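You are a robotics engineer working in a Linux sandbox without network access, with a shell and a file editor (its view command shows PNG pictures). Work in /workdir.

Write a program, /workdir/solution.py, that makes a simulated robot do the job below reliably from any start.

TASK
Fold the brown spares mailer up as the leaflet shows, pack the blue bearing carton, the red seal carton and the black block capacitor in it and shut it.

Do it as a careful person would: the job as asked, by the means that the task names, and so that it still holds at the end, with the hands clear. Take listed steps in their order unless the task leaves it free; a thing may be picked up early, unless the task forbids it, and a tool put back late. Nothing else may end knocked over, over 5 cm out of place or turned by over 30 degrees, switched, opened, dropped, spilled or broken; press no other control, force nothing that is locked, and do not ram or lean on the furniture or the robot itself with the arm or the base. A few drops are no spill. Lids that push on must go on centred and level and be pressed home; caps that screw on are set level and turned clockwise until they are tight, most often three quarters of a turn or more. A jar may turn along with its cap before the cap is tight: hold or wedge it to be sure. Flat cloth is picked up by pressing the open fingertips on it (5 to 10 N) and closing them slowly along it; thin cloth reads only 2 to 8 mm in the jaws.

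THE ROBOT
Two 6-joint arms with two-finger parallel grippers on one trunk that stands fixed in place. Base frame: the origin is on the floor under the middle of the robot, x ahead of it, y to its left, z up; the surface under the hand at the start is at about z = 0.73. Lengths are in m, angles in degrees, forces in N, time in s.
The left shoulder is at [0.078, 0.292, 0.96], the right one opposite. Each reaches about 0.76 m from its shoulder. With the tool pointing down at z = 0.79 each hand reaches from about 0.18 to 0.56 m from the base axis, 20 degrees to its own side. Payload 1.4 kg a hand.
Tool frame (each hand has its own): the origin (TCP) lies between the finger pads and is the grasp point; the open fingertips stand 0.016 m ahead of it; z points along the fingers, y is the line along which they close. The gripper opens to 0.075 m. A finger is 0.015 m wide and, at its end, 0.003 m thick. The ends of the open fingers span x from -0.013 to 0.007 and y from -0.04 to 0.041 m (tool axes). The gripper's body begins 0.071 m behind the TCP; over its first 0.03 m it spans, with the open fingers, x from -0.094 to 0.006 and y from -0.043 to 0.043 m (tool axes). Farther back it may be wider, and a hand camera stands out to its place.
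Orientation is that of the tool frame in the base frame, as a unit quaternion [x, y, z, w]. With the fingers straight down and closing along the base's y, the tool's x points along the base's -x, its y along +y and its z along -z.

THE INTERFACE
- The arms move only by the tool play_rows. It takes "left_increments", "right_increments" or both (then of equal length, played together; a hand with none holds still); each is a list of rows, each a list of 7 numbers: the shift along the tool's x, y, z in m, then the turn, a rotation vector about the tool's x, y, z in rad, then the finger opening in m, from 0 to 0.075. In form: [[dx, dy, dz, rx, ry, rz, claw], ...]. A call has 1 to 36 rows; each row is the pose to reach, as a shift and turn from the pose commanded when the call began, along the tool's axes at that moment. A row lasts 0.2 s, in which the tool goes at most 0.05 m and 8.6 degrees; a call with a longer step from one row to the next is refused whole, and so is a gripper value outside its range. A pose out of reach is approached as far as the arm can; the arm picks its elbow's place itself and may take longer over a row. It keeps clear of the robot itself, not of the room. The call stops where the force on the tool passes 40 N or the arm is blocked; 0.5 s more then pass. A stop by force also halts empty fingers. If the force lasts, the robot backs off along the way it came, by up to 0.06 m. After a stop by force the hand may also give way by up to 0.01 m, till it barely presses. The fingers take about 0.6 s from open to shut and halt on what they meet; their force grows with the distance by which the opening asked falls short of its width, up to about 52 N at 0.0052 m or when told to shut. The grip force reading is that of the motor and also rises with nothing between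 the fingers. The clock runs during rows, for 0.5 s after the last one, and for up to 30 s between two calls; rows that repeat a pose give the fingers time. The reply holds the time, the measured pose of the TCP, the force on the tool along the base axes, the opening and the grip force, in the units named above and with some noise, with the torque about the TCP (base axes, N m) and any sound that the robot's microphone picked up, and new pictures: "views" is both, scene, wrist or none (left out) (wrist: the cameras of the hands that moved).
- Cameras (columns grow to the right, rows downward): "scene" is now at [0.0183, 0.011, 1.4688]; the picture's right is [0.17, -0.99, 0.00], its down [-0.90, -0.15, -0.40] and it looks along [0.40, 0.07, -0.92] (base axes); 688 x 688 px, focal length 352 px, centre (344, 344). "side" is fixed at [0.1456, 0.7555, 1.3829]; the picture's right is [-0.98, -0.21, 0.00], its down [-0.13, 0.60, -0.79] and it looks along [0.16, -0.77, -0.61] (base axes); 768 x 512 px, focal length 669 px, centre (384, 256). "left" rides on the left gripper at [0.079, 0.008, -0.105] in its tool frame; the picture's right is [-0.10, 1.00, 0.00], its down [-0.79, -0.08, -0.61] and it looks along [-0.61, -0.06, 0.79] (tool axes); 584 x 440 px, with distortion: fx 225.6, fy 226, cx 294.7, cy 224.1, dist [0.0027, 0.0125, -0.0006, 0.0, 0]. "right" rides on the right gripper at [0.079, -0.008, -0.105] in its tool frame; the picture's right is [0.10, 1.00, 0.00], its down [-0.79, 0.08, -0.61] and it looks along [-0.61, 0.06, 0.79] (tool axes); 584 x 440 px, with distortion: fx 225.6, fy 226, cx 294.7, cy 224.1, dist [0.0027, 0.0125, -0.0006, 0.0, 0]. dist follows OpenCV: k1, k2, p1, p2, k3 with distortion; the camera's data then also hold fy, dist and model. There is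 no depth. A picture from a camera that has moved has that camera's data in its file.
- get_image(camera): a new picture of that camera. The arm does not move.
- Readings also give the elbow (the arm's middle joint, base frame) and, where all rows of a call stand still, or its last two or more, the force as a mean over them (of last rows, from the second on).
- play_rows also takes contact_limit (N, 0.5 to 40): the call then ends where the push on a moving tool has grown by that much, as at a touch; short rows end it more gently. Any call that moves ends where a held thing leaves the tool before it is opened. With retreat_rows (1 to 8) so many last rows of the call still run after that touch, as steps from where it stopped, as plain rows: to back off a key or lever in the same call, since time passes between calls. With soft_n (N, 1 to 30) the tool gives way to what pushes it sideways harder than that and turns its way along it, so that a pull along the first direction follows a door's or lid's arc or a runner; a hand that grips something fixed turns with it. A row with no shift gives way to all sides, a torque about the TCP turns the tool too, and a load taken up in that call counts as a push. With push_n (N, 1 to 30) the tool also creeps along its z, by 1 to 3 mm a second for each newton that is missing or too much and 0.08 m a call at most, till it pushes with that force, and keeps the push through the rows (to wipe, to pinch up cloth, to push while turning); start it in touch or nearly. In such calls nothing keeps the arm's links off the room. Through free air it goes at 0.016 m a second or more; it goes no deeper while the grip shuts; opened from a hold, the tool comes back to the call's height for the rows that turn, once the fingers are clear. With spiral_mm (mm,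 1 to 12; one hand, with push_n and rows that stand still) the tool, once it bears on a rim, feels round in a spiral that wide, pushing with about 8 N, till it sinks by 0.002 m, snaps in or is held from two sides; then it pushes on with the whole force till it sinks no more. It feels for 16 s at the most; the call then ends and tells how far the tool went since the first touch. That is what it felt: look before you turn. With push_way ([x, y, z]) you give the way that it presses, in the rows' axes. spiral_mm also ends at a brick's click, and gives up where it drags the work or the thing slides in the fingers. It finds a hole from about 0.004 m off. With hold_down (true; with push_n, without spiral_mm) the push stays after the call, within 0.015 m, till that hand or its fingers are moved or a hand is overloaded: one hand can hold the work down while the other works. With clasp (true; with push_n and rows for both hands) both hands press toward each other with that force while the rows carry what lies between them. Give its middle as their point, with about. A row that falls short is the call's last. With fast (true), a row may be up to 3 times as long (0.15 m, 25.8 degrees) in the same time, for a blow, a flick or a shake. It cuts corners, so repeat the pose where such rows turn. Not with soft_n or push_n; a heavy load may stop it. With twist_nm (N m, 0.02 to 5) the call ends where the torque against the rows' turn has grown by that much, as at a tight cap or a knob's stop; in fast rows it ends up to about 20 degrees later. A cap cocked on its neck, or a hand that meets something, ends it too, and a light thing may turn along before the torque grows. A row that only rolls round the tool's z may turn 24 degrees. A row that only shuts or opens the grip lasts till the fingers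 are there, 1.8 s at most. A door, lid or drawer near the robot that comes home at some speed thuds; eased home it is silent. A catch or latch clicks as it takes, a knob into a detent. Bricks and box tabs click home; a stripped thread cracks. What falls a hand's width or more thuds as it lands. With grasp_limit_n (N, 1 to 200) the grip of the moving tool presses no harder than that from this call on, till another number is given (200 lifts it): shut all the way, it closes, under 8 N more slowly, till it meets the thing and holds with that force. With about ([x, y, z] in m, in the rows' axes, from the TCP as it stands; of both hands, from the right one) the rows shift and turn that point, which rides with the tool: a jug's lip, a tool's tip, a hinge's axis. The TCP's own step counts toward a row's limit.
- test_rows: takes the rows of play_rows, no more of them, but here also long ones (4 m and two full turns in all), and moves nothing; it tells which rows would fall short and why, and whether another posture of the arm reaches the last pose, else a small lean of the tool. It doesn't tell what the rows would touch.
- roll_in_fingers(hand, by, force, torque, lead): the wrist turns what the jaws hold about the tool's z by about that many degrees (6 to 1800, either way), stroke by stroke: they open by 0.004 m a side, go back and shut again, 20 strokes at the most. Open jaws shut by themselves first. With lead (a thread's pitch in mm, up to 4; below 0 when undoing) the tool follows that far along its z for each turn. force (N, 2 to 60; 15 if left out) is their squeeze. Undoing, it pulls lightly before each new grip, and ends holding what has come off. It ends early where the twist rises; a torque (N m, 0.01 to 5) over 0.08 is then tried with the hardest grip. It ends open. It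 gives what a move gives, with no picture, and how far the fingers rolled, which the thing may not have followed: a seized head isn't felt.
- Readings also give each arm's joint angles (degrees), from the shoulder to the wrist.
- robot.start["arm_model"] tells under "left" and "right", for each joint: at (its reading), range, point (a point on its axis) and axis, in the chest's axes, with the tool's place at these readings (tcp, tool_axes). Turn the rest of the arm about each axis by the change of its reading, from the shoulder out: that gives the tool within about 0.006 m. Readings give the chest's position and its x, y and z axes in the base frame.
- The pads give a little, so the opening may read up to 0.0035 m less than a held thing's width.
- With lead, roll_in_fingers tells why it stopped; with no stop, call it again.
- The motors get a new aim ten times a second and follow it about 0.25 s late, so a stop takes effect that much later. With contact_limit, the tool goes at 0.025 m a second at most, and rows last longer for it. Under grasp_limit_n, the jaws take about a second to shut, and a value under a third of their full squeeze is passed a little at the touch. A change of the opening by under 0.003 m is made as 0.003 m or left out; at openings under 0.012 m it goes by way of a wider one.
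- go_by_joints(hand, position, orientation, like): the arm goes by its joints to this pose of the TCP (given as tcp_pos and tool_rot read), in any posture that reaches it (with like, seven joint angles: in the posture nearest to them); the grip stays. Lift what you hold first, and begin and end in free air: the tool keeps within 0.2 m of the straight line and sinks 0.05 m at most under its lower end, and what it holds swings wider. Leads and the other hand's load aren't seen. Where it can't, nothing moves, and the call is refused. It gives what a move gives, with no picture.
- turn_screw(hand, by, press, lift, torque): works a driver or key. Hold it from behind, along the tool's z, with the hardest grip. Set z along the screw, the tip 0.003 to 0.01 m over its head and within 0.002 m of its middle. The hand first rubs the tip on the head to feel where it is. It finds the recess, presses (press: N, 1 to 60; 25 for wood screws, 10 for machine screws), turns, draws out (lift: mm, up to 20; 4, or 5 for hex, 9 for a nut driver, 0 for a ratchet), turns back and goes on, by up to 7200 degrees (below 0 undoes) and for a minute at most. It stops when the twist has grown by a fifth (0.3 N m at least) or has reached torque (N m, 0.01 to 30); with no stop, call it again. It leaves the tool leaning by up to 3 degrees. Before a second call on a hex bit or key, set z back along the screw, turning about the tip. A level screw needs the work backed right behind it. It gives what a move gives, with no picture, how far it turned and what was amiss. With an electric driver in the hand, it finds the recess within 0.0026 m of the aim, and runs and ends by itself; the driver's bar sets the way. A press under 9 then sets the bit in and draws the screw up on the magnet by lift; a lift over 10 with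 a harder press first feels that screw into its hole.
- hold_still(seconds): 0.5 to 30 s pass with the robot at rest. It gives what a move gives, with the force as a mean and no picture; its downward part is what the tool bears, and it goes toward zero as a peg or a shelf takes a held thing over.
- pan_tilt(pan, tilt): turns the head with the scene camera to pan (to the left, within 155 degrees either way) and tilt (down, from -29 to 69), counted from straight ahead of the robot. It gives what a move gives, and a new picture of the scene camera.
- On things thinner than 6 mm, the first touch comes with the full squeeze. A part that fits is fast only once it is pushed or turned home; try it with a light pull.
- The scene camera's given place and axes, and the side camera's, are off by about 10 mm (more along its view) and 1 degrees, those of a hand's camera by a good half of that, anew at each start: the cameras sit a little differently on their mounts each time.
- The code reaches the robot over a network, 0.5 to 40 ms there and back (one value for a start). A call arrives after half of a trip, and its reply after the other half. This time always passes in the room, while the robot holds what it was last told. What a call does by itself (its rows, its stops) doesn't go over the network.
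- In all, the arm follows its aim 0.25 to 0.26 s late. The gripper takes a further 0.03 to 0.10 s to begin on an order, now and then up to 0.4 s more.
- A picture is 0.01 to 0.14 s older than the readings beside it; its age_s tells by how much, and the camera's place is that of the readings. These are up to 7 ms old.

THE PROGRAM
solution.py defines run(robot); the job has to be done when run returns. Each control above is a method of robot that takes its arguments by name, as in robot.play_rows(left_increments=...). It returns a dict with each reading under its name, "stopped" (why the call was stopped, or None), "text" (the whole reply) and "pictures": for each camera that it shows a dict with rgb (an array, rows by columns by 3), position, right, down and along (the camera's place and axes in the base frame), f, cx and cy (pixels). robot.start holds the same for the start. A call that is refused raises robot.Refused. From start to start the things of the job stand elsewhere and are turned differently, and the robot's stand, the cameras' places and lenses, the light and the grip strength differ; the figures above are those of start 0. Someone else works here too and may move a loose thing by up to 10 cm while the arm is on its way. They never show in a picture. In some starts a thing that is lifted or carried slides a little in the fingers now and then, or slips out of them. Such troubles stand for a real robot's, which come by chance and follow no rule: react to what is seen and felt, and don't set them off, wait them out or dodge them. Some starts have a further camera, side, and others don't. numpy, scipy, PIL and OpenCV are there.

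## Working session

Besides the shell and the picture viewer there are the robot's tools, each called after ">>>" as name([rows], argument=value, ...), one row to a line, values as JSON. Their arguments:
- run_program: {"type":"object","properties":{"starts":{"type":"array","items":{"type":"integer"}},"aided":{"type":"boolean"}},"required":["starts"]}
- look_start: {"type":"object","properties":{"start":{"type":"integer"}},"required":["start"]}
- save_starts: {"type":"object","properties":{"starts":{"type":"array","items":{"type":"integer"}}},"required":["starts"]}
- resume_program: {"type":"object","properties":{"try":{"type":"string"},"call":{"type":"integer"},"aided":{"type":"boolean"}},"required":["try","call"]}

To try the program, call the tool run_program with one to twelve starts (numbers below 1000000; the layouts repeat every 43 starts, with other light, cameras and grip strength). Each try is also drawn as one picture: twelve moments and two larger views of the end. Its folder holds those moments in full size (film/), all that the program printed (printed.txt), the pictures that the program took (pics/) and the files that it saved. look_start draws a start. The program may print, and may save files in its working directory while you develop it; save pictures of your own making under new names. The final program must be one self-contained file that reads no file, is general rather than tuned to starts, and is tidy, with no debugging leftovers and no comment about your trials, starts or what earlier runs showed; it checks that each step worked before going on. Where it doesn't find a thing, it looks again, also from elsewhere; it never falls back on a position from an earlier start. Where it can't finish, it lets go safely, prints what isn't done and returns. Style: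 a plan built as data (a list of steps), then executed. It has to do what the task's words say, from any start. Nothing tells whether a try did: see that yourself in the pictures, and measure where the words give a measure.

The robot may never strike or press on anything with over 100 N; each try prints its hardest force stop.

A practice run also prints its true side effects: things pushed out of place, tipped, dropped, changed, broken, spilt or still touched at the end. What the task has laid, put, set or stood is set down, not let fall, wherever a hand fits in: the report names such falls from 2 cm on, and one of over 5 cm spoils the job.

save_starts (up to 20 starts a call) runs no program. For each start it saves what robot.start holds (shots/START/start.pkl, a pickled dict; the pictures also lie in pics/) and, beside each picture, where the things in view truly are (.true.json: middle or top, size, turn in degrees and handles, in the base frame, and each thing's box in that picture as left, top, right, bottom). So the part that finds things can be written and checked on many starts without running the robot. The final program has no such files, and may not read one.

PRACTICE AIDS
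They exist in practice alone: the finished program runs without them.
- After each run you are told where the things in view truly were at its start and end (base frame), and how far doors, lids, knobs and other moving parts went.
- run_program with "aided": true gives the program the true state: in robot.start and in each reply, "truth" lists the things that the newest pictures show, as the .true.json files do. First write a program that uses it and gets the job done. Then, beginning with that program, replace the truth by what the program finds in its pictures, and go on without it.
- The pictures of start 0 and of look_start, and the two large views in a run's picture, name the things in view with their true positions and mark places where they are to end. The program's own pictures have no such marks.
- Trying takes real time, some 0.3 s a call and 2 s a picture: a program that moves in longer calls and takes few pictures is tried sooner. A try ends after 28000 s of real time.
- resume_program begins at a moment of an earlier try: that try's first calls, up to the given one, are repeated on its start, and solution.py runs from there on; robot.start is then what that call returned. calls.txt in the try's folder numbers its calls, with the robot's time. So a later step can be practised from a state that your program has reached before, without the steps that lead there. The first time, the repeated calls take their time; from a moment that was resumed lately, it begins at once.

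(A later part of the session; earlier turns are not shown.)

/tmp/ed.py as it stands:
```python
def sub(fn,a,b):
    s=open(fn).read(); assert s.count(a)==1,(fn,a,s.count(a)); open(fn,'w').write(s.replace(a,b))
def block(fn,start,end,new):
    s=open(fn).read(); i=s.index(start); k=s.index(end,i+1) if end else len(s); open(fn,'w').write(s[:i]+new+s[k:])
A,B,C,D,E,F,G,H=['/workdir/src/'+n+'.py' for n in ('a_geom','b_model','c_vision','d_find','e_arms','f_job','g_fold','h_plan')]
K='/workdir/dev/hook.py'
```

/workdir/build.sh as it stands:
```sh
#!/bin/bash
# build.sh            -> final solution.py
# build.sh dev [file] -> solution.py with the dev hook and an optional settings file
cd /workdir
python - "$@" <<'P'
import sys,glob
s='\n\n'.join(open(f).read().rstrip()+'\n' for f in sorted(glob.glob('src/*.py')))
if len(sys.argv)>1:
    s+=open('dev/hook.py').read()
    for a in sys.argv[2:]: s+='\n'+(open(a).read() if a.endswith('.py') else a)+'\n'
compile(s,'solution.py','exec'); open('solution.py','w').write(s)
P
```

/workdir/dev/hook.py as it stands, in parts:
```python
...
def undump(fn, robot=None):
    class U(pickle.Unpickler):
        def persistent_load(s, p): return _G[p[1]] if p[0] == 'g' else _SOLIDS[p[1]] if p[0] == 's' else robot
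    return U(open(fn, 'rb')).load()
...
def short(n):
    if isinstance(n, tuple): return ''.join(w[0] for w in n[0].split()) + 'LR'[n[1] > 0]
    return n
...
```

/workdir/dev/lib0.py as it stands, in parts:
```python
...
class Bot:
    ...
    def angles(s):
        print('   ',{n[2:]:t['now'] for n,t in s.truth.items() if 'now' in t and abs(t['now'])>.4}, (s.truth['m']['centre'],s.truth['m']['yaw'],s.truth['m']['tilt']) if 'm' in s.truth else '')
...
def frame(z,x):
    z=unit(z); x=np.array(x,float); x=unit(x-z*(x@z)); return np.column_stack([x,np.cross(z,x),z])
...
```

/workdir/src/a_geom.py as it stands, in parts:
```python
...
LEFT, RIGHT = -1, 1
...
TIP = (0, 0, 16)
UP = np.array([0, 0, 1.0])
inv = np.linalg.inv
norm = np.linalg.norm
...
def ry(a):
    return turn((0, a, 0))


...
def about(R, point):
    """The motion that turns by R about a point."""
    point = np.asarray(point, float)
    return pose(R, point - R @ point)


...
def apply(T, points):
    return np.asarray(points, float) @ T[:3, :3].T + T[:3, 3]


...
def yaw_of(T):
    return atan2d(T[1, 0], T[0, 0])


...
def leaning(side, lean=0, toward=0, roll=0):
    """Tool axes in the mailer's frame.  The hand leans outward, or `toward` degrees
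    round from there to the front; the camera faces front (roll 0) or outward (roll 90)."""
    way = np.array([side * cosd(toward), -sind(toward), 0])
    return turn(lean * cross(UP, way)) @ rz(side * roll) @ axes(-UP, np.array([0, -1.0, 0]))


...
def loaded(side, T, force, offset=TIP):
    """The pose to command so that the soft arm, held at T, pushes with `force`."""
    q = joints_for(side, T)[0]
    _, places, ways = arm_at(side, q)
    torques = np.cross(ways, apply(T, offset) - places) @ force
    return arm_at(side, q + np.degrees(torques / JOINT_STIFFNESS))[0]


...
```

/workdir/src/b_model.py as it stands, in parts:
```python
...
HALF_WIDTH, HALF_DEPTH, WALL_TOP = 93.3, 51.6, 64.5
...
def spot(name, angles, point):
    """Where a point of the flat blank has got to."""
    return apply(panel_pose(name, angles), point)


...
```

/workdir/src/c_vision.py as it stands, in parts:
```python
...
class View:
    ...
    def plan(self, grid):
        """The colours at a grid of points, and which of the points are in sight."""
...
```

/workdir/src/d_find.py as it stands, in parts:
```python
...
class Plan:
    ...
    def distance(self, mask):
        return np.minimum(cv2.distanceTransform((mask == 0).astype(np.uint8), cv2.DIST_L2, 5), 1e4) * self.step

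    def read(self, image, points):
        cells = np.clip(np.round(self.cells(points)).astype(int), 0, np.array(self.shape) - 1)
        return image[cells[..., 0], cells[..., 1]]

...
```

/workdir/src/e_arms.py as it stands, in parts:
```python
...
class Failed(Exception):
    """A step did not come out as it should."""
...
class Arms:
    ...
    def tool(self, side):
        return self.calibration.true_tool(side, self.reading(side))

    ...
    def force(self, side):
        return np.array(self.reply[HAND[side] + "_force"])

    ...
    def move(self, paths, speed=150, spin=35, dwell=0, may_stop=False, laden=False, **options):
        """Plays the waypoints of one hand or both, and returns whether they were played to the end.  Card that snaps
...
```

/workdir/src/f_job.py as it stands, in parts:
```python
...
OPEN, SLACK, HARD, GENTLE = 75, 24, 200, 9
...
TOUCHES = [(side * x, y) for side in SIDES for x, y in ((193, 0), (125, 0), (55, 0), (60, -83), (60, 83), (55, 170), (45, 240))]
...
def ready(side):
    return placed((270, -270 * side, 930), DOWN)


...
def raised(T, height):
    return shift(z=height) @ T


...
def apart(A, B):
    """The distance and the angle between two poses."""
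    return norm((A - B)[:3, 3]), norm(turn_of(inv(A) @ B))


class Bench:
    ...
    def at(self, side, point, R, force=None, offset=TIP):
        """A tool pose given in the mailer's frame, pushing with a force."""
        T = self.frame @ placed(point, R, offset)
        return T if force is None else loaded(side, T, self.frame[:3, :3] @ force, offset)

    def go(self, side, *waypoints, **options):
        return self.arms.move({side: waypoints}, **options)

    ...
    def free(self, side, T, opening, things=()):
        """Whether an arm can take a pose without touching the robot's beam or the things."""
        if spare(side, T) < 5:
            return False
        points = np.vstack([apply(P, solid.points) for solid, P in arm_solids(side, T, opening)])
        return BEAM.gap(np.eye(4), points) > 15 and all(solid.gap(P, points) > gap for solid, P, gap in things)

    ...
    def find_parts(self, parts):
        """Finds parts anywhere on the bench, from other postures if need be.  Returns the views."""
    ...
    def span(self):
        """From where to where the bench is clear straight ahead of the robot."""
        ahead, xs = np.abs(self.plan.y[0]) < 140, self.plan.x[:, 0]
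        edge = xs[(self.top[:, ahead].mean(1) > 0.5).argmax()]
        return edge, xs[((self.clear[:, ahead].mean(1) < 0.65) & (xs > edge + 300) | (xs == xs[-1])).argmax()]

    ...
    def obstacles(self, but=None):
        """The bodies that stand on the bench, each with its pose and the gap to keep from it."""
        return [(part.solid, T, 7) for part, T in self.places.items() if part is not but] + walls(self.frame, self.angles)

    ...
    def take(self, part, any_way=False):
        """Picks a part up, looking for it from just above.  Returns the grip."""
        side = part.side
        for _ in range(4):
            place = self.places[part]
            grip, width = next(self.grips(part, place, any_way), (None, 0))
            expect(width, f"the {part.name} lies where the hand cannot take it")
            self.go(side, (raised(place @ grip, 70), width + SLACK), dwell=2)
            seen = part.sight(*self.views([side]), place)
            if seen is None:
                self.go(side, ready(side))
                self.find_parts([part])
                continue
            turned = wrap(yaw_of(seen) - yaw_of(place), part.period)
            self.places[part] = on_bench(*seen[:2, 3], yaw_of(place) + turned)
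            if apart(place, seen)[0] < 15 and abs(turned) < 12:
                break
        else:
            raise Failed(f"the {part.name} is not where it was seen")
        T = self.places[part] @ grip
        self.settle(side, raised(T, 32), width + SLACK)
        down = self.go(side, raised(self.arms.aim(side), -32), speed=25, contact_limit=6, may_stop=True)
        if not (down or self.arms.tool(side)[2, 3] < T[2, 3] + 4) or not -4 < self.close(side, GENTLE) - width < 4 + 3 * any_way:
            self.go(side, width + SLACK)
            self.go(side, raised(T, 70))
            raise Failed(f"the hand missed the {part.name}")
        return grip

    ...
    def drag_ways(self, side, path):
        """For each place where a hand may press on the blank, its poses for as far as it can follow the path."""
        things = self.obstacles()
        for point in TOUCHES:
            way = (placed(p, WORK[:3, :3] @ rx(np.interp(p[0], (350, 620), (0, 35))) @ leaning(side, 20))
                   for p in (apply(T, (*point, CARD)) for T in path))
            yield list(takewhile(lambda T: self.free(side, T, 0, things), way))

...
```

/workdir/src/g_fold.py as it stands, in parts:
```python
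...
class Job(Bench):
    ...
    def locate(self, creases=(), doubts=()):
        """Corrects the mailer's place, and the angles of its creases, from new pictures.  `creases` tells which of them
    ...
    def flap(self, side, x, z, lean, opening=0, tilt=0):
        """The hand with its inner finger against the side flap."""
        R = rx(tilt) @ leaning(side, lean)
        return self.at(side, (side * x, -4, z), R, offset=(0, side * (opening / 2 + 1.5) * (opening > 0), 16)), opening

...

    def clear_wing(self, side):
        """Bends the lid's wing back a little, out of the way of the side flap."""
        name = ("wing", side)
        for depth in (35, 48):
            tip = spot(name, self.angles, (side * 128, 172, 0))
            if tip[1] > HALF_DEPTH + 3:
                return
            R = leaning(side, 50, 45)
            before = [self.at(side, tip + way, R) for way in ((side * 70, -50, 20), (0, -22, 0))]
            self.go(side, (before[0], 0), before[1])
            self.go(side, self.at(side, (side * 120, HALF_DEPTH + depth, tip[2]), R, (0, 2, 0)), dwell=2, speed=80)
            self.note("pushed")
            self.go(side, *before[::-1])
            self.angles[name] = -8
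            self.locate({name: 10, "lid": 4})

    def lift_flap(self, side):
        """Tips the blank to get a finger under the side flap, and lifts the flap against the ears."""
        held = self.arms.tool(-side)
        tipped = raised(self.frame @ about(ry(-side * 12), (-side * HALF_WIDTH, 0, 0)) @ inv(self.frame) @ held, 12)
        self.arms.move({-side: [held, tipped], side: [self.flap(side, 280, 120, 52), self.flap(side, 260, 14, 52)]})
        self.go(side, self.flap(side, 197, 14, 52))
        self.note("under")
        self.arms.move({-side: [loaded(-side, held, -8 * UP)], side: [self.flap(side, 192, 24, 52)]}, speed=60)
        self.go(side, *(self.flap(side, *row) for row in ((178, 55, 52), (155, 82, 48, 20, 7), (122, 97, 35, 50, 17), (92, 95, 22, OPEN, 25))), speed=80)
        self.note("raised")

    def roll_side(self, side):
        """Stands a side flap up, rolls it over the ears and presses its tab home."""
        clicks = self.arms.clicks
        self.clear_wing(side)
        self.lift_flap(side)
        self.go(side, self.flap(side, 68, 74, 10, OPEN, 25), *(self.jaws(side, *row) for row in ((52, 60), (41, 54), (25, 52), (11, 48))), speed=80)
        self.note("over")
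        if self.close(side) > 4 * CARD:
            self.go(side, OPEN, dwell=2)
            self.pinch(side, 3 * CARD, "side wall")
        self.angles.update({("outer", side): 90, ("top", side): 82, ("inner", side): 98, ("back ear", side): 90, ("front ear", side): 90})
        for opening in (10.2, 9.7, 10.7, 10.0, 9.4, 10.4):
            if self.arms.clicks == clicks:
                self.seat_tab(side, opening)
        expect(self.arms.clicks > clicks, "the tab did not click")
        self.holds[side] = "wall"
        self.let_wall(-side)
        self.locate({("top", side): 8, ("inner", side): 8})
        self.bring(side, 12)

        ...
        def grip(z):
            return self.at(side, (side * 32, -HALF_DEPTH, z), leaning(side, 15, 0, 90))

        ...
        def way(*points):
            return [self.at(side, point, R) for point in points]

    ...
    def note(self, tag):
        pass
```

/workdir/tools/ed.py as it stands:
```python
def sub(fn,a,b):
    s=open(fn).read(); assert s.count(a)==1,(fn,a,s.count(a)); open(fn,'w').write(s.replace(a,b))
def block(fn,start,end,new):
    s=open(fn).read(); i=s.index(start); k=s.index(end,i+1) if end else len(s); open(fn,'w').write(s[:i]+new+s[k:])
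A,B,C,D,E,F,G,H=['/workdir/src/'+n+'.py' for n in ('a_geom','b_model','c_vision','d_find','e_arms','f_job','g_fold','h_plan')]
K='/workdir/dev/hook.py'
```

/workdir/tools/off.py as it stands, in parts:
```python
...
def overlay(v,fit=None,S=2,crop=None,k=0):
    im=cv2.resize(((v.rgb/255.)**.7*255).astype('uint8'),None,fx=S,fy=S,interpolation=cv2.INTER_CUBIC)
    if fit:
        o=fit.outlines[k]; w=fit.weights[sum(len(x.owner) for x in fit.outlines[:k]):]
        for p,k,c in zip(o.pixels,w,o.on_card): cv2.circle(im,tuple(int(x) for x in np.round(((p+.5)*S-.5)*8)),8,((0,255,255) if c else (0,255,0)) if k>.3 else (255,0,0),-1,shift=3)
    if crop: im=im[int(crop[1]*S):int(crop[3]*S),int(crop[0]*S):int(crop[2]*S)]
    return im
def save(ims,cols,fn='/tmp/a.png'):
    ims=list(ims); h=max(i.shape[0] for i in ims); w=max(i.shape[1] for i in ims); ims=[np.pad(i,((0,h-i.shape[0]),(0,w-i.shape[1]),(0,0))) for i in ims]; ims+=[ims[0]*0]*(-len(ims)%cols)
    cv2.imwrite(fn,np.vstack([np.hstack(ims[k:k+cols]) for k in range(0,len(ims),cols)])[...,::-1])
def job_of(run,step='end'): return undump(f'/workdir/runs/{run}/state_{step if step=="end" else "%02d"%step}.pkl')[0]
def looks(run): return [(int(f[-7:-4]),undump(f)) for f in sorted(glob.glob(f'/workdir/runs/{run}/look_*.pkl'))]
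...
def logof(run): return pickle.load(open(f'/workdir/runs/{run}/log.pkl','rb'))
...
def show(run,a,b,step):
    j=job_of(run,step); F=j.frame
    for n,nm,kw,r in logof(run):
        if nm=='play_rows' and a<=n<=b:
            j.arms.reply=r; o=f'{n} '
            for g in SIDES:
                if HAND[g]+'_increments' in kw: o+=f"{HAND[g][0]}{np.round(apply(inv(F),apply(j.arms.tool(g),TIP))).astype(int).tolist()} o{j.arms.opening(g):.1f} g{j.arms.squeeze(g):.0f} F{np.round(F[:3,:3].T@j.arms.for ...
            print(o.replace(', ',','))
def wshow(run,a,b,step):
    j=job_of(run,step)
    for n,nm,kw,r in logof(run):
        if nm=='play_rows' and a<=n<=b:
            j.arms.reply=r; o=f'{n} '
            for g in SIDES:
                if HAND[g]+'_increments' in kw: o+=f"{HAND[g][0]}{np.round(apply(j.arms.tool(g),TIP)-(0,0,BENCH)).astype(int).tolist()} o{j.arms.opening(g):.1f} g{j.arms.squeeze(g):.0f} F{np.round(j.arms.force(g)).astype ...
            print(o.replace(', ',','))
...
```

View /tmp/a.png

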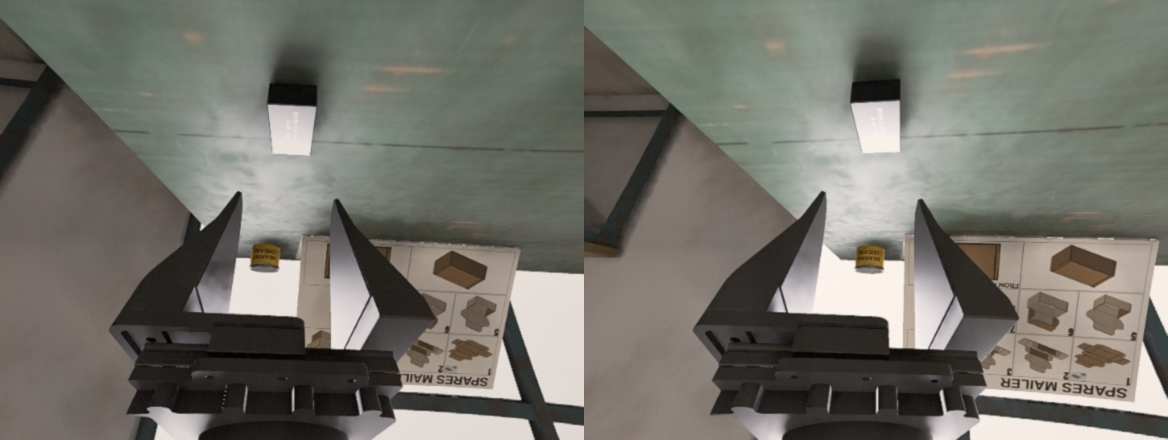

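```bash
cd /workdir; python - <<'E'
exec(open('/workdir/tools/ed.py').read())
sub(F,'''        """Picks a part up, looking for it from just above.  Returns the grip."""
        side = part.side
''','''        """Picks a part up, looking for it from just above or, where glare hides it, from afar.  Returns the grip."""
        side, confirmed = part.side, False
''')
sub(F,'''            if seen is None:
                self.go(side, ready(side))
                self.find_parts([part])
                continue
''','''            if seen is None and confirmed:
                break
            if seen is None:
                self.go(side, ready(side))
                self.find_parts([part])
                confirmed = apart(place, self.places[part])[0] < 10
                continue
''')
E
grep -v '^[0-9] ' runs/096_start99/printed.txt | cut -c1-250; python - <<'E'
exec(open('/workdir/tools/off.py').read())
show('096_start99',225,262,16)
for n,nm,kw,r in logof('096_start99'):
    if 250<n<258 and nm=='play_rows': print(n,{k:len(v) for k,v in kw.items() if 'incr' in k},r['stopped'])
print([n for n,d in looks('096_start99') if 220<n<300])
E
```

```text
   [153] STOP row 1 (right hand): the held thing left the tool; the command
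   [256] STOP row 6 (right hand): the force on the tool passed its limit at
16 [239-261] FAIL 385,-3,-91/385,10,-87 lid0 feR88/82 wR-0/2 oR1/32 tR0/100 iR-0/21 :: roll the right side wall: stopped in row 6 (right hand): the force on the tool passed its limit at 47 N (the readings are from after the stop); the commanded pose 
   [281] STOP row 6 (right hand): the force on the tool passed its limit at
16 [264-286] FAIL 385,-2,-89/394,14,-82 lid1 feR93/87 wR1/2 oR3/38 tR0/93 iR-0/27 :: roll the right side wall: stopped in row 6 (right hand): the force on the tool passed its limit at 42 N (the readings are from after the stop); the commanded pose is
16 [289-312] FAIL 389,0,-87/389,4,-85,t1 lid-2 beR86/96 wR3 oR5/-5 tR0/142 iR-0/33 :: roll the right side wall: the right hand missed the side wall
16 [315-382] FAIL 392,2,-85/390,-1,-85 lid-1 beR90/95 wR-7 oR90/-0 tR82/130 iR98/47 :: roll the right side wall: the tab did not click
UNDONE ['roll the right side wall']
225 l[-92,-9,89] o13.2 g0 F[-1,-1,0] 
226 l[-92,-9,89] o44.1 g0 F[0,0,-1] 
227 l[-90,11,34] o44.1 g0 F[0,-1,1] 
228 l[-90,18,27] o44.1 g0 F[-1,-1,1] 
229 l[-90,19,27] o2.1 g52 F[-1,-2,0] 
230 l[-89,18,27] o2.4 g13 F[0,-1,1] 
231 l[-91,5,6] o2.7 g9 F[0,-2,10] 
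232 l[-89,5,8] o2.7 g9 F[0,1,-1] 
233 l[-89,5,8] o2.1 g52 F[0,0,0] 
237 r[55,-52,34] o2.1 g52 F[2,-2,2] 
238 r[55,-51,34] o40.2 g0 F[0,-1,0] 
239 r[264,-113,199] o40.2 g0 F[-1,0,-1] 
240 r[129,30,121] o0.0 g40 F[1,-1,0] 
241 r[122,87,121] o0.0 g40 F[0,-1,1] 
242 r[197,3,138] o0.0 g40 F[-1,1,0] 
246 r[122,42,123] o0.0 g40 F[0,-1,1] 
247 r[114,118,125] o0.0 g40 F[0,0,0] 
248 r[192,18,141] o0.0 g40 F[-1,2,-1] 
252 l[-93,3,21] o2.1 g52 F[1,1,0] r[258,-6,14] o0.0 g40 F[0,0,2] 
253 r[193,-8,13] o0.0 g40 F[0,1,-1] 
254 l[-93,1,8] o2.1 g52 F[-3,-3,9] r[190,-6,21] o0.0 g40 F[1,1,-1] 
255 r[157,10,77] o73.5 g0 F[19,1,10] 
256 r[124,10,63] o53.7 g0 F[3,-1,4] 
262 r[128,11,65] o50.7 g0 F[1,1,0] 
252 {'left_increments': 10, 'right_increments': 10} None
253 {'right_increments': 3} None
254 {'left_increments': 3, 'right_increments': 3} None
255 {'right_increments': 11} None
256 {'right_increments': 8} stopped in row 6 (right hand): the force on the tool passed its limit at 47 N (the readings are from after the stop); the commanded pose is now the measured one
[236, 245, 251, 261, 270, 276, 286, 295]
```

```bash
cd /workdir; python - <<'E'
exec(open('/workdir/tools/off.py').read())
run='096_start99'; ims=[]
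for n,d in looks(run):
    if n in(236,245,251,261):
        print(n,{short(k):round(v) for k,v in d['angles'].items() if abs(v)>4},{k[2:]:round(t['now']) for k,t in d['truth'].items() if 'now' in t and abs(t['now'])>1})
        v=d['views'][0]; ims.append(overlay(v,S=2,crop=(200,180,500,420)))
save(ims,2)
E
./build.sh dev "NOTES=lambda i: i==16" "STOP=17" "RETRY=lambda i:False"
```

```text
236 {'front': 88, 'back': 88, 'feL': 90, 'beL': 90, 'feR': 84, 'beR': 88} {'left front ear': 89, 'left back ear': 89, 'front wall': 88, 'back wall': 92, 'left lid wing': -1, 'right front ear': 87, 'right back ear': 86}
245 {'front': 88, 'back': 94, 'lid': -6, 'feL': 90, 'beL': 90, 'feR': 81, 'beR': 86, 'wR': -8, 'tR': 5} {'left front ear': 90, 'left back ear': 90, 'front wall': 88, 'back wall': 92, 'left lid wing': -1, 'right lid wing': -5, 'lid': -1}
251 {'front': 90, 'back': 92, 'feL': 90, 'beL': 90, 'feR': 83, 'beR': 89, 'wR': -8} {'left front ear': 90, 'left back ear': 90, 'front wall': 88, 'back wall': 91, 'left lid wing': -1, 'right lid wing': 1, 'lid': 1}
261 {'front': 87, 'back': 92, 'feL': 90, 'beL': 89, 'feR': 88, 'beR': 89} {'left front ear': 92, 'left wall top': 1, 'left back ear': 92, 'front wall': 88, 'right inner wall': 21, 'right wall top': 100, 'right outer wall': 32, 'right front ear': 82, 'right back ear': 86, 'right lid wing': 2}
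```

View /tmp/a.png

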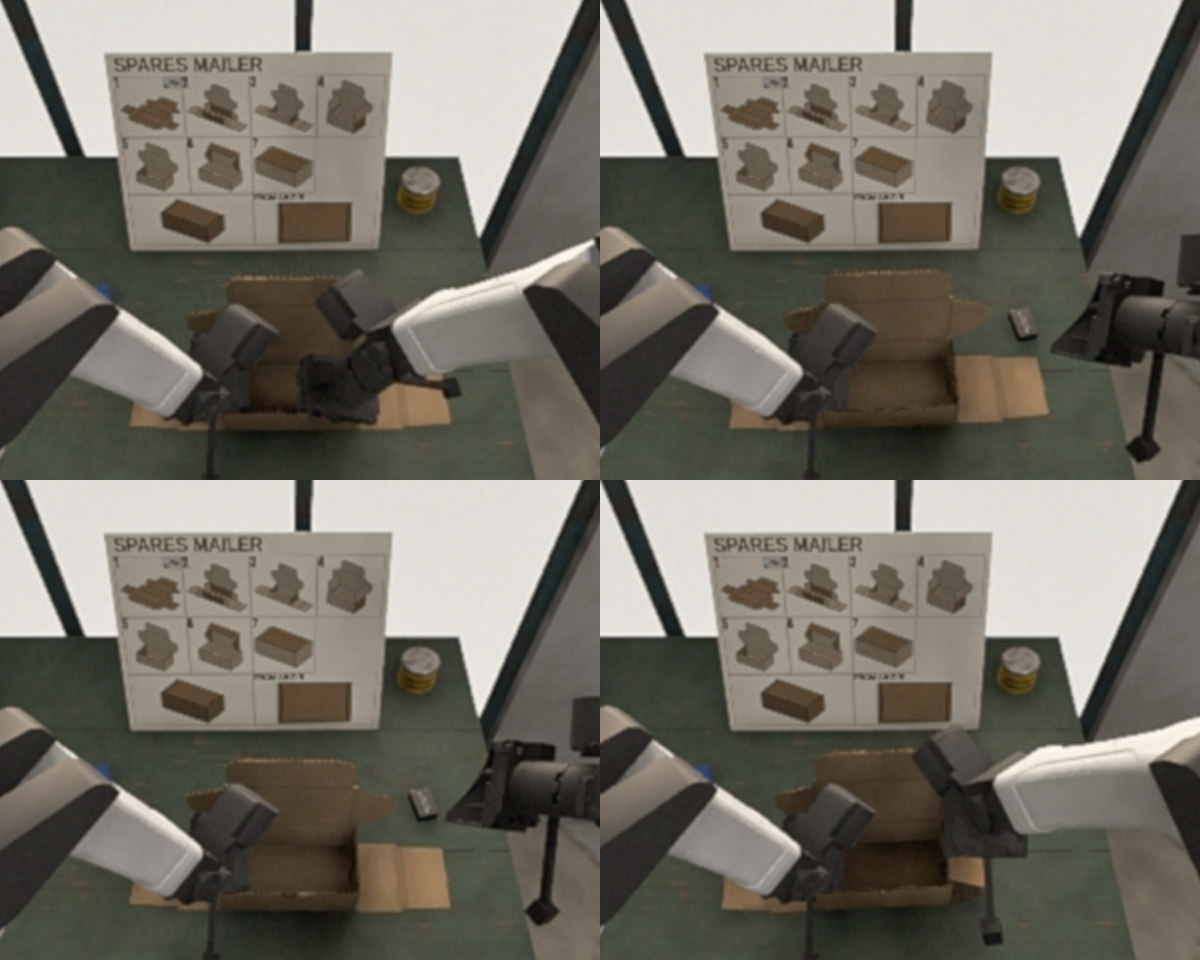

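```bash
cd /workdir; cat > dev/x.py <<'E'
STOP=16
NOTECAMS=('scene','right')
def EXTRA(job):
    self=job; side=RIGHT; job.attempt=0
    self.clear_wing(side)
    held = self.arms.tool(-side)
    tipped = raised(self.frame @ about(ry(-side * 12), (-side * HALF_WIDTH, 0, 0)) @ inv(self.frame) @ held, 12)
    self.arms.move({-side: [held, tipped], side: [self.flap(side, 280, 120, 52), self.flap(side, 260, 14, 52)]})
    self.note("tipped")
    self.go(side, self.flap(side, 197, 14, 52))
    self.note("under")
    self.arms.move({-side: [loaded(-side, held, -8 * UP)], side: [self.flap(side, 192, 24, 52)]}, speed=60)
    self.note("down")
    for row in ((185,40,52),(178, 55, 52), (166,68,50,10,3),(155, 82, 48, 20, 7), (138,90,41,35,12),(122, 97, 35, 50, 17), (92, 95, 22, OPEN, 25)):
        self.go(side,self.flap(side, *row),speed=80,may_stop=True); self.note(row[0])
E
./build.sh dev "NOTES=lambda i: i==16" "RETRY=lambda i:False" dev/x.py
```

```text
(no output)
```

>>> resume_program(try="096_start99", call=239, aided=true)

```text
start 99: the program ran to its end; ended at 354 s after 49 calls; force stops 0; side effects: pk mailer left front ear is still touched; pk mailer left back ear is still touched; pk mailer right inner is still touched; picture: runs/103_start99/film.png
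truly, at the start (base frame, m): brown spares mailer middle [0.37, 0.033, 0.731], turned -99.0 degrees; blue bearing carton middle [0.542, 0.305, 0.738], turned -162.0 degrees; brown spares mailer inside top [0.374, 0.032, 0.733], turned -99.0 degrees; red seal carton middle [0.301, 0.429, 0.74], turned 136.0 degrees; black block capacitor middle [0.464, -0.184, 0.739], turned 17.0 degrees; brown spares mailer left front ear middle [0.308, 0.157, 0.731], turned to -0.0 degrees (shut 90.0, open 0.0); brown spares mailer left inner wall middle [0.401, 0.224, 0.731], turned to -0.0 degrees (shut 90.0, open 0.0); brown spares mailer left wall top middle [0.396, 0.19, 0.731], turned to -0.0 degrees (shut 90.0, open 0.0); brown spares mailer left outer wall middle [0.39, 0.156, 0.731], turned to -0.0 degrees (shut 90.0, open 0.0); brown spares mailer left back ear middle [0.468, 0.13, 0.731], turned to 0.0 degrees (shut 90.0, open 0.0); brown spares mailer front wall middle [0.288, 0.046, 0.731], turned to 0.0 degrees (shut 90.0, open 0.0); brown spares mailer right inner wall middle [0.338, -0.159, 0.731], turned to -0.0 degrees (shut 90.0, open 0.0); brown spares mailer right wall top middle [0.343, -0.125, 0.731], turned to -0.0 degrees (shut 90.0, open 0.0); brown spares mailer back wall middle [0.452, 0.019, 0.731], turned to -0.0 degrees (shut 90.0, open 0.0); brown spares mailer left lid wing middle [0.549, 0.109, 0.731], turned to 0.0 degrees (shut 90.0, open 0.0); brown spares mailer right outer wall middle [0.349, -0.091, 0.731], turned to -0.0 degrees (shut 90.0, open 0.0)
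truly, at the end (base frame, m): brown spares mailer middle [0.375, 0.0, 0.731], turned -91.0 degrees; blue bearing carton middle [0.542, 0.305, 0.738], turned -162.0 degrees; brown spares mailer inside top [0.379, 0.0, 0.733], turned -91.0 degrees; red seal carton middle [0.301, 0.429, 0.74], turned 136.0 degrees; black block capacitor middle [0.497, -0.208, 0.739], turned 13.0 degrees; brown spares mailer left front ear middle [0.347, 0.091, 0.763], turned to 90.9 degrees (shut 90.0, open 0.0); brown spares mailer left back ear middle [0.405, 0.089, 0.761], turned to 90.8 degrees (shut 90.0, open 0.0); brown spares mailer left outer wall middle [0.378, 0.125, 0.732], turned to 0.8 degrees (shut 90.0, open 0.0); brown spares mailer right inner wall middle [0.373, -0.093, 0.832], turned to 4.2 degrees (shut 90.0, open 0.0); brown spares mailer right wall top middle [0.373, -0.096, 0.798], turned to 5.2 degrees (shut 90.0, open 0.0); brown spares mailer right lid wing middle [0.422, -0.106, 0.844], turned to -0.9 degrees (shut 90.0, open 0.0); brown spares mailer left wall top middle [0.378, 0.16, 0.732], turned to 1.2 degrees (shut 90.0, open 0.0); brown spares mailer right outer wall middle [0.373, -0.095, 0.763], turned to 86.9 degrees (shut 90.0, open 0.0); brown spares mailer right front ear middle [0.343, -0.089, 0.763], turned to 89.1 degrees (shut 90.0, open 0.0); brown spares mailer right back ear middle [0.402, -0.09, 0.761], turned to 89.3 degrees (shut 90.0, open 0.0); brown spares mailer front wall middle [0.322, 0.001, 0.763], turned to 87.3 degrees (shut 90.0, open 0.0)
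truly, parts that move: brown spares mailer left front ear turns from 90 (shut) to 0 (open) degrees: -0 at the start, -0 to 171 on the way, 90.9 at the end; brown spares mailer left inner wall turns from 90 (shut) to 0 (open) degrees: -0 at the start, -0 to 1.5 on the way, 1.3 at the end; brown spares mailer left wall top turns from 90 (shut) to 0 (open) degrees: -0 at the start, -0 to 1.8 on the way, 1.2 at the end; brown spares mailer left outer wall turns from 90 (shut) to 0 (open) degrees: -0 at the start, -4.5 to 4 on the way, 0.8 at the end; brown spares mailer left back ear turns from 90 (shut) to 0 (open) degrees: 0 at the start, -0.2 to 167.5 on the way, 90.8 at the end; brown spares mailer front wall turns from 90 (shut) to 0 (open) degrees: 0 at the start, -27.1 to 90.7 on the way, 87.3 at the end; brown spares mailer right inner wall turns from 90 (shut) to 0 (open) degrees: -0 at the start, -0 to 8.8 on the way, 4.2 at the end; brown spares mailer right wall top turns from 90 (shut) to 0 (open) degrees: -0 at the start, -0.1 to 9.7 on the way, 5.2 at the end
resume 096_start99/state_16.pkl 16
   [243] pushed:  l2.4[0,0,0]
   [251] pushed: t1 l2.4[0,0,-1]
   [258] tipped: oL4 t11 l2.1[0,2,0]
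   [261] under: t11 l2.1[1,1,0]
   [264] down: oL1 oR14 tR8 iR8  l2.1[-2,-5,12]
   [267] 185: oR20  l2.1[-2,-3,10]
   [270] 178: oR27  l2.1[-2,-3,11]
   [273] 166: oR35  l2.1[-1,-3,9] r9.9[2,2,-1]
   [276] 155: oR46  l2.1[-1,-4,10] r19.8[1,0,-1]
   [279] 138: oR58  l2.1[-1,-2,11] r34.5[2,1,0]
   [282] 122: oR68  l2.1[-2,-2,10] r50.1[0,1,0]
   [285] 92: oR87  l2.1[0,-3,10]
```

```bash
cd /workdir; python - <<'E'
s=open('dev/x.py').read()
a=s.index('    for row in ((185')
open('dev/x.py','w').write(s[:a]+'''    self.go(side, *(self.flap(side, *row) for row in ((178, 55, 52), (155, 82, 48, 20, 7), (138,90,41,35,12))), speed=80); self.note('mid')
    self.go(side, *(self.flap(side, *row) for row in ((122, 97, 35, 50, 17), (92, 95, 22, OPEN, 25))), speed=80); self.note('end')
''')
E
./build.sh dev "NOTES=lambda i: i==16" "RETRY=lambda i:False" dev/x.py; python - <<'E'
exec(open('/workdir/tools/off.py').read())
j=job_of('096_start99',6); print(j.span(),np.round(j.frame[:2,3]),yaw_of(j.frame)); n0=undump('runs/096_start99/state_06.pkl')[1]; n1=undump('runs/096_start99/state_07.pkl')[1]; print(n0,n1); wshow('096_start99',n0,n1+14,6)
E
```

```text
(200, 655) [375.  32.] -99.7468623440587
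48 101
48 r[272,-270,198] o55.8 g0 F[0,0,-1] 
49 l[270,330,240] o75.0 g0 F[0,0,0] r[270,-331,239] o55.8 g0 F[0,0,-1] 
53 l[466,76,14] o0.0 g40 F[-1,0,0] r[344,-158,13] o0.0 g40 F[-1,0,0] 
54 l[465,76,5] o0.0 g40 F[0,0,2] r[344,-160,4] o0.0 g40 F[-1,-2,3] 
55 l[465,77,4] o0.0 g40 F[-1,1,5] r[343,-160,4] o0.0 g40 F[1,-1,8] 
56 l[464,76,3] o0.0 g40 F[-2,1,8] r[343,-159,3] o0.0 g40 F[0,-2,10] 
57 l[463,73,3] o0.0 g40 F[0,4,12] r[349,-173,4] o0.0 g40 F[0,1,1] 
58 l[457,61,4] o0.0 g40 F[3,3,8] r[359,-194,3] o0.0 g40 F[-3,2,6] 
59 l[456,60,4] o0.0 g40 F[3,3,10] r[360,-195,3] o0.0 g40 F[-2,1,4] 
60 l[453,58,5] o0.0 g40 F[5,2,5] r[361,-195,3] o0.0 g40 F[-1,1,10] 
61 l[453,60,65] o0.0 g40 F[-1,0,1] r[359,-196,62] o0.0 g40 F[0,1,0] 
62 l[270,330,238] o0.0 g41 F[-1,0,0] r[270,-329,237] o0.0 g40 F[-1,0,0] 
66 l[459,65,15] o0.0 g40 F[0,0,0] r[350,-180,13] o0.0 g39 F[0,-1,2] 
67 l[459,65,5] o0.0 g40 F[-1,0,2] r[350,-178,4] o0.0 g40 F[0,-1,2] 
68 l[460,66,3] o0.0 g40 F[-1,1,7] r[349,-179,4] o0.0 g40 F[1,-2,8] 
69 l[459,65,3] o0.0 g40 F[-2,2,8] r[349,-178,4] o0.0 g40 F[1,-1,8] 
70 l[456,61,4] o0.0 g40 F[2,4,12] r[358,-189,4] o0.0 g40 F[-1,1,2] 
71 l[455,59,5] o0.0 g40 F[4,2,5] r[360,-192,3] o0.0 g40 F[-3,2,4] 
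72 l[454,60,4] o0.0 g40 F[2,2,6] r[360,-193,3] o0.0 g40 F[-1,1,10] 
73 l[455,61,62] o0.0 g40 F[0,0,0] r[360,-190,61] o0.0 g40 F[1,0,-1] 
74 l[271,329,240] o0.0 g41 F[1,0,-1] r[270,-331,239] o0.0 g40 F[1,0,0] 
78 l[458,61,13] o0.0 g41 F[0,0,1] r[356,-186,14] o0.0 g40 F[1,-1,1] 
79 l[459,61,5] o0.0 g40 F[-2,1,4] r[356,-185,4] o0.0 g40 F[0,0,2] 
80 l[458,61,4] o0.0 g40 F[0,2,5] r[356,-185,3] o0.0 g40 F[1,-2,9] 
81 l[458,62,4] o0.0 g40 F[0,0,7] r[356,-185,3] o0.0 g40 F[2,-3,9] 
82 l[457,60,4] o0.0 g40 F[3,2,9] r[361,-191,5] o0.0 g40 F[0,0,1] 
83 l[455,60,4] o0.0 g40 F[2,1,6] r[362,-193,3] o0.0 g39 F[-2,1,7] 
84 l[454,60,4] o0.0 g40 F[3,1,8] r[362,-193,3] o0.0 g40 F[-2,0,9] 
85 l[454,61,64] o0.0 g40 F[0,-1,0] r[362,-192,62] o0.0 g40 F[0,-1,-1] 
86 l[271,327,240] o0.0 g40 F[0,0,0] r[270,-328,239] o0.0 g40 F[-1,0,0] 
90 l[457,61,15] o0.0 g40 F[0,0,1] r[356,-185,13] o0.0 g40 F[0,0,2] 
91 l[457,61,5] o0.0 g40 F[0,1,1] r[356,-185,4] o0.0 g41 F[0,0,3] 
92 l[456,62,3] o0.0 g40 F[0,1,8] r[356,-185,3] o0.0 g40 F[1,-1,7] 
93 l[456,62,3] o0.0 g40 F[-2,2,9] r[356,-186,3] o0.0 g40 F[0,-1,7] 
94 l[455,60,4] o0.0 g40 F[2,2,8] r[359,-190,4] o0.0 g40 F[0,1,3] 
95 l[454,60,4] o0.0 g40 F[2,1,8] r[362,-194,3] o0.0 g40 F[-3,3,4] 
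96 l[453,59,4] o0.0 g40 F[3,0,6] r[362,-194,3] o0.0 g40 F[-2,0,6] 
97 l[454,61,63] o0.0 g40 F[0,0,0] r[361,-193,61] o0.0 g40 F[0,0,-1] 
98 l[269,332,239] o0.0 g40 F[0,1,0] r[270,-330,240] o0.0 g40 F[0,0,0] 
102 l[291,79,75] o74.7 g0 F[-1,1,1] r[282,-62,77] o75.0 g0 F[0,-1,0] 
106 r[279,-61,10] o75.0 g0 F[1,-1,0] 
107 r[281,-62,9] o75.0 g0 F[0,0,0] 
108 r[281,-63,7] o75.0 g0 F[0,0,0] 
109 r[282,-63,6] o75.0 g0 F[-1,-2,5] 
110 r[279,-65,5] o74.7 g0 F[3,0,18] 
111 r[275,-66,4] o56.1 g10 F[-4,-1,18] 
112 r[269,-66,5] o74.4 g0 F[-7,-1,24] 
113 r[268,-63,10] o75.0 g0 F[0,0,-1] 
114 r[281,-61,12] o75.0 g0 F[-1,-1,0] 
115 r[285,-62,8] o75.0 g0 F[-1,0,0] 
```

>>> resume_program(try="096_start99", call=239, aided=true)

```text
start 99: the program ran to its end; ended at 349 s after 34 calls; force stops 0; side effects: pk mailer left front ear is still touched; pk mailer left back ear is still touched; pk mailer right inner is still touched; picture: runs/104_start99/film.png
truly, at the start (base frame, m): brown spares mailer middle [0.37, 0.033, 0.731], turned -99.0 degrees; blue bearing carton middle [0.542, 0.305, 0.738], turned -162.0 degrees; brown spares mailer inside top [0.374, 0.032, 0.733], turned -99.0 degrees; red seal carton middle [0.301, 0.429, 0.74], turned 136.0 degrees; black block capacitor middle [0.464, -0.184, 0.739], turned 17.0 degrees; brown spares mailer left front ear middle [0.308, 0.157, 0.731], turned to -0.0 degrees (shut 90.0, open 0.0); brown spares mailer left inner wall middle [0.401, 0.224, 0.731], turned to -0.0 degrees (shut 90.0, open 0.0); brown spares mailer left wall top middle [0.396, 0.19, 0.731], turned to -0.0 degrees (shut 90.0, open 0.0); brown spares mailer left outer wall middle [0.39, 0.156, 0.731], turned to -0.0 degrees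 (shut 90.0, open 0.0); brown spares mailer left back ear middle [0.468, 0.13, 0.731], turned to 0.0 degrees (shut 90.0, open 0.0); brown spares mailer front wall middle [0.288, 0.046, 0.731], turned to 0.0 degrees (shut 90.0, open 0.0); brown spares mailer right inner wall middle [0.338, -0.159, 0.731], turned to -0.0 degrees (shut 90.0, open 0.0); brown spares mailer right wall top middle [0.343, -0.125, 0.731], turned to -0.0 degrees (shut 90.0, open 0.0); brown spares mailer back wall middle [0.452, 0.019, 0.731], turned to -0.0 degrees (shut 90.0, open 0.0); brown spares mailer left lid wing middle [0.549, 0.109, 0.731], turned to 0.0 degrees (shut 90.0, open 0.0); brown spares mailer right outer wall middle [0.349, -0.091, 0.731], turned to -0.0 degrees (shut 90.0, open 0.0)
truly, at the end (base frame, m): brown spares mailer middle [0.38, 0.011, 0.731], turned -89.0 degrees; blue bearing carton middle [0.542, 0.305, 0.738], turned -162.0 degrees; brown spares mailer inside top [0.384, 0.011, 0.733], turned -89.0 degrees; black block capacitor middle [0.497, -0.208, 0.739], turned 13.0 degrees; brown spares mailer left front ear middle [0.348, 0.1, 0.762], turned to 91.5 degrees (shut 90.0, open 0.0); brown spares mailer left back ear middle [0.407, 0.101, 0.761], turned to 91.4 degrees (shut 90.0, open 0.0); brown spares mailer left outer wall middle [0.378, 0.136, 0.732], turned to 0.7 degrees (shut 90.0, open 0.0); brown spares mailer right inner wall middle [0.381, -0.126, 0.817], turned to 24.9 degrees (shut 90.0, open 0.0); brown spares mailer right wall top middle [0.381, -0.124, 0.783], turned to 14.7 degrees (shut 90.0, open 0.0); brown spares mailer left wall top middle [0.378, 0.171, 0.732], turned to 1.2 degrees (shut 90.0, open 0.0); brown spares mailer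 right lid wing middle [0.428, -0.093, 0.844], turned to 1.9 degrees (shut 90.0, open 0.0); brown spares mailer right outer wall middle [0.381, -0.102, 0.756], turned to 49.9 degrees (shut 90.0, open 0.0); brown spares mailer front wall middle [0.327, 0.011, 0.763], turned to 87.6 degrees (shut 90.0, open 0.0); brown spares mailer back wall middle [0.43, 0.012, 0.763], turned to 91.4 degrees (shut 90.0, open 0.0); brown spares mailer left inner wall middle [0.377, 0.205, 0.734], turned to 1.3 degrees (shut 90.0, open 0.0); brown spares mailer left lid wing middle [0.427, 0.117, 0.844], turned to -1.1 degrees (shut 90.0, open 0.0)
truly, parts that move: brown spares mailer left front ear turns from 90 (shut) to 0 (open) degrees: -0 at the start, -0 to 91.5 on the way, 91.5 at the end; brown spares mailer left inner wall turns from 90 (shut) to 0 (open) degrees: -0 at the start, -0 to 1.6 on the way, 1.3 at the end; brown spares mailer left wall top turns from 90 (shut) to 0 (open) degrees: -0 at the start, -0 to 1.9 on the way, 1.2 at the end; brown spares mailer left outer wall turns from 90 (shut) to 0 (open) degrees: -0 at the start, -0 to 4.3 on the way, 0.7 at the end; brown spares mailer left back ear turns from 90 (shut) to 0 (open) degrees: 0 at the start, 0 to 91.4 on the way, 91.4 at the end; brown spares mailer front wall turns from 90 (shut) to 0 (open) degrees: 0 at the start, 0 to 88.2 on the way, 87.6 at the end; brown spares mailer right inner wall turns from 90 (shut) to 0 (open) degrees: -0 at the start, -0 to 24.9 on the way, 24.9 at the end; brown spares mailer right wall top turns from 90 (shut) to 0 (open) degrees: -0 at the start, -0.1 to 14.7 on the way, 14.7 at the end
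resume 103_start99/state_16.pkl 16
   [243] pushed: wR-18 t1 l2.4[0,1,0]
   [251] pushed: wR-9  l2.4[1,0,-1]
   [258] tipped: oL4 t11 l2.1[0,1,0]
   [261] under: t11 l2.1[1,1,0]
   [264] down: oL1 oR14 tR8 iR7  l2.4[-2,-5,12]
   [267] mid: oR57  l2.4[-2,-3,12] r34.8[2,2,0]
   [270] end: oR50 tR15 iR25  l2.7[-10,-2,16] r73.2[19,2,9]
```

```bash
cd /workdir; python - <<'E'
exec(open('/workdir/tools/ed.py').read())
block(G,'    def clear_wing(','    def lift_flap(','''    def clear_wing(self, side):
        """Bends the lid's wing back a little, out of the way of the side flap."""
        name, R = ("wing", side), leaning(side, 50, 45)
        _, y, z = spot(name, self.angles, (side * 128, 172, 0))
        if y < HALF_DEPTH + 4 or self.attempt:
            depth = HALF_DEPTH + 38 + 4 * self.attempt
            outside = self.at(side, (side * 198, 0, z + 25), R)
            self.go(side, (outside, 0), self.at(side, (side * 124, y - 22, z), R))
            self.go(side, self.at(side, (side * 114, depth, z), R, (0, 2, 0)), dwell=2, speed=80)
            self.note("pushed")
            self.go(side, self.at(side, (side * 160, depth - 15, z + 5), R), outside)
            self.angles[name] = -6
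            self.locate({name: 6, "lid": 4})

''')
sub(G,'''        self.go(side, *(self.flap(side, *row) for row in ((178, 55, 52), (155, 82, 48, 20, 7), (122, 97, 35, 50, 17), (92, 95, 22, OPEN, 25))), speed=80)
        self.note("raised")
''','''        way = [self.flap(side, *row) for row in ((178, 55, 52), (155, 82, 48, 20, 7), (122, 97, 35, 50, 17), (92, 95, 22, OPEN, 25))]
        for part in (way[:2], way[2:3], way[3:]):
            self.go(side, *part, speed=60, dwell=1, may_stop=True)
            self.note("raised")
            if norm(self.arms.force(side)) > 11:
                self.go(side, *way[1::-1], speed=80)
                raise Failed("the side flap caught on something")
''')
sub(G,'''        clicks = self.arms.clicks
        self.clear_wing(side)
''','''        clicks = self.arms.clicks
        if self.attempt:
            self.locate({("outer", side): 15, ("top", side): 15, ("inner", side): 15}, [{("outer", side): angle} for angle in (0, 25, 50, 75)])
        self.clear_wing(side)
''')
sub(F,'''        things = self.obstacles()
        for point in TOUCHES:''','''        things, inland = self.obstacles(), self.plan.distance(~self.top)
        for point in TOUCHES:''')
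sub(F,"yield list(takewhile(lambda T: self.free(side, T, 0, things), way))","yield list(takewhile(lambda T: self.plan.read(inland, apply(T, TIP)) > 10 and self.free(side, T, 0, things), way))")
E
./build.sh dev "NOTES=lambda i: i in(16,17)" "STOP=18"
```

```text
(no output)
```

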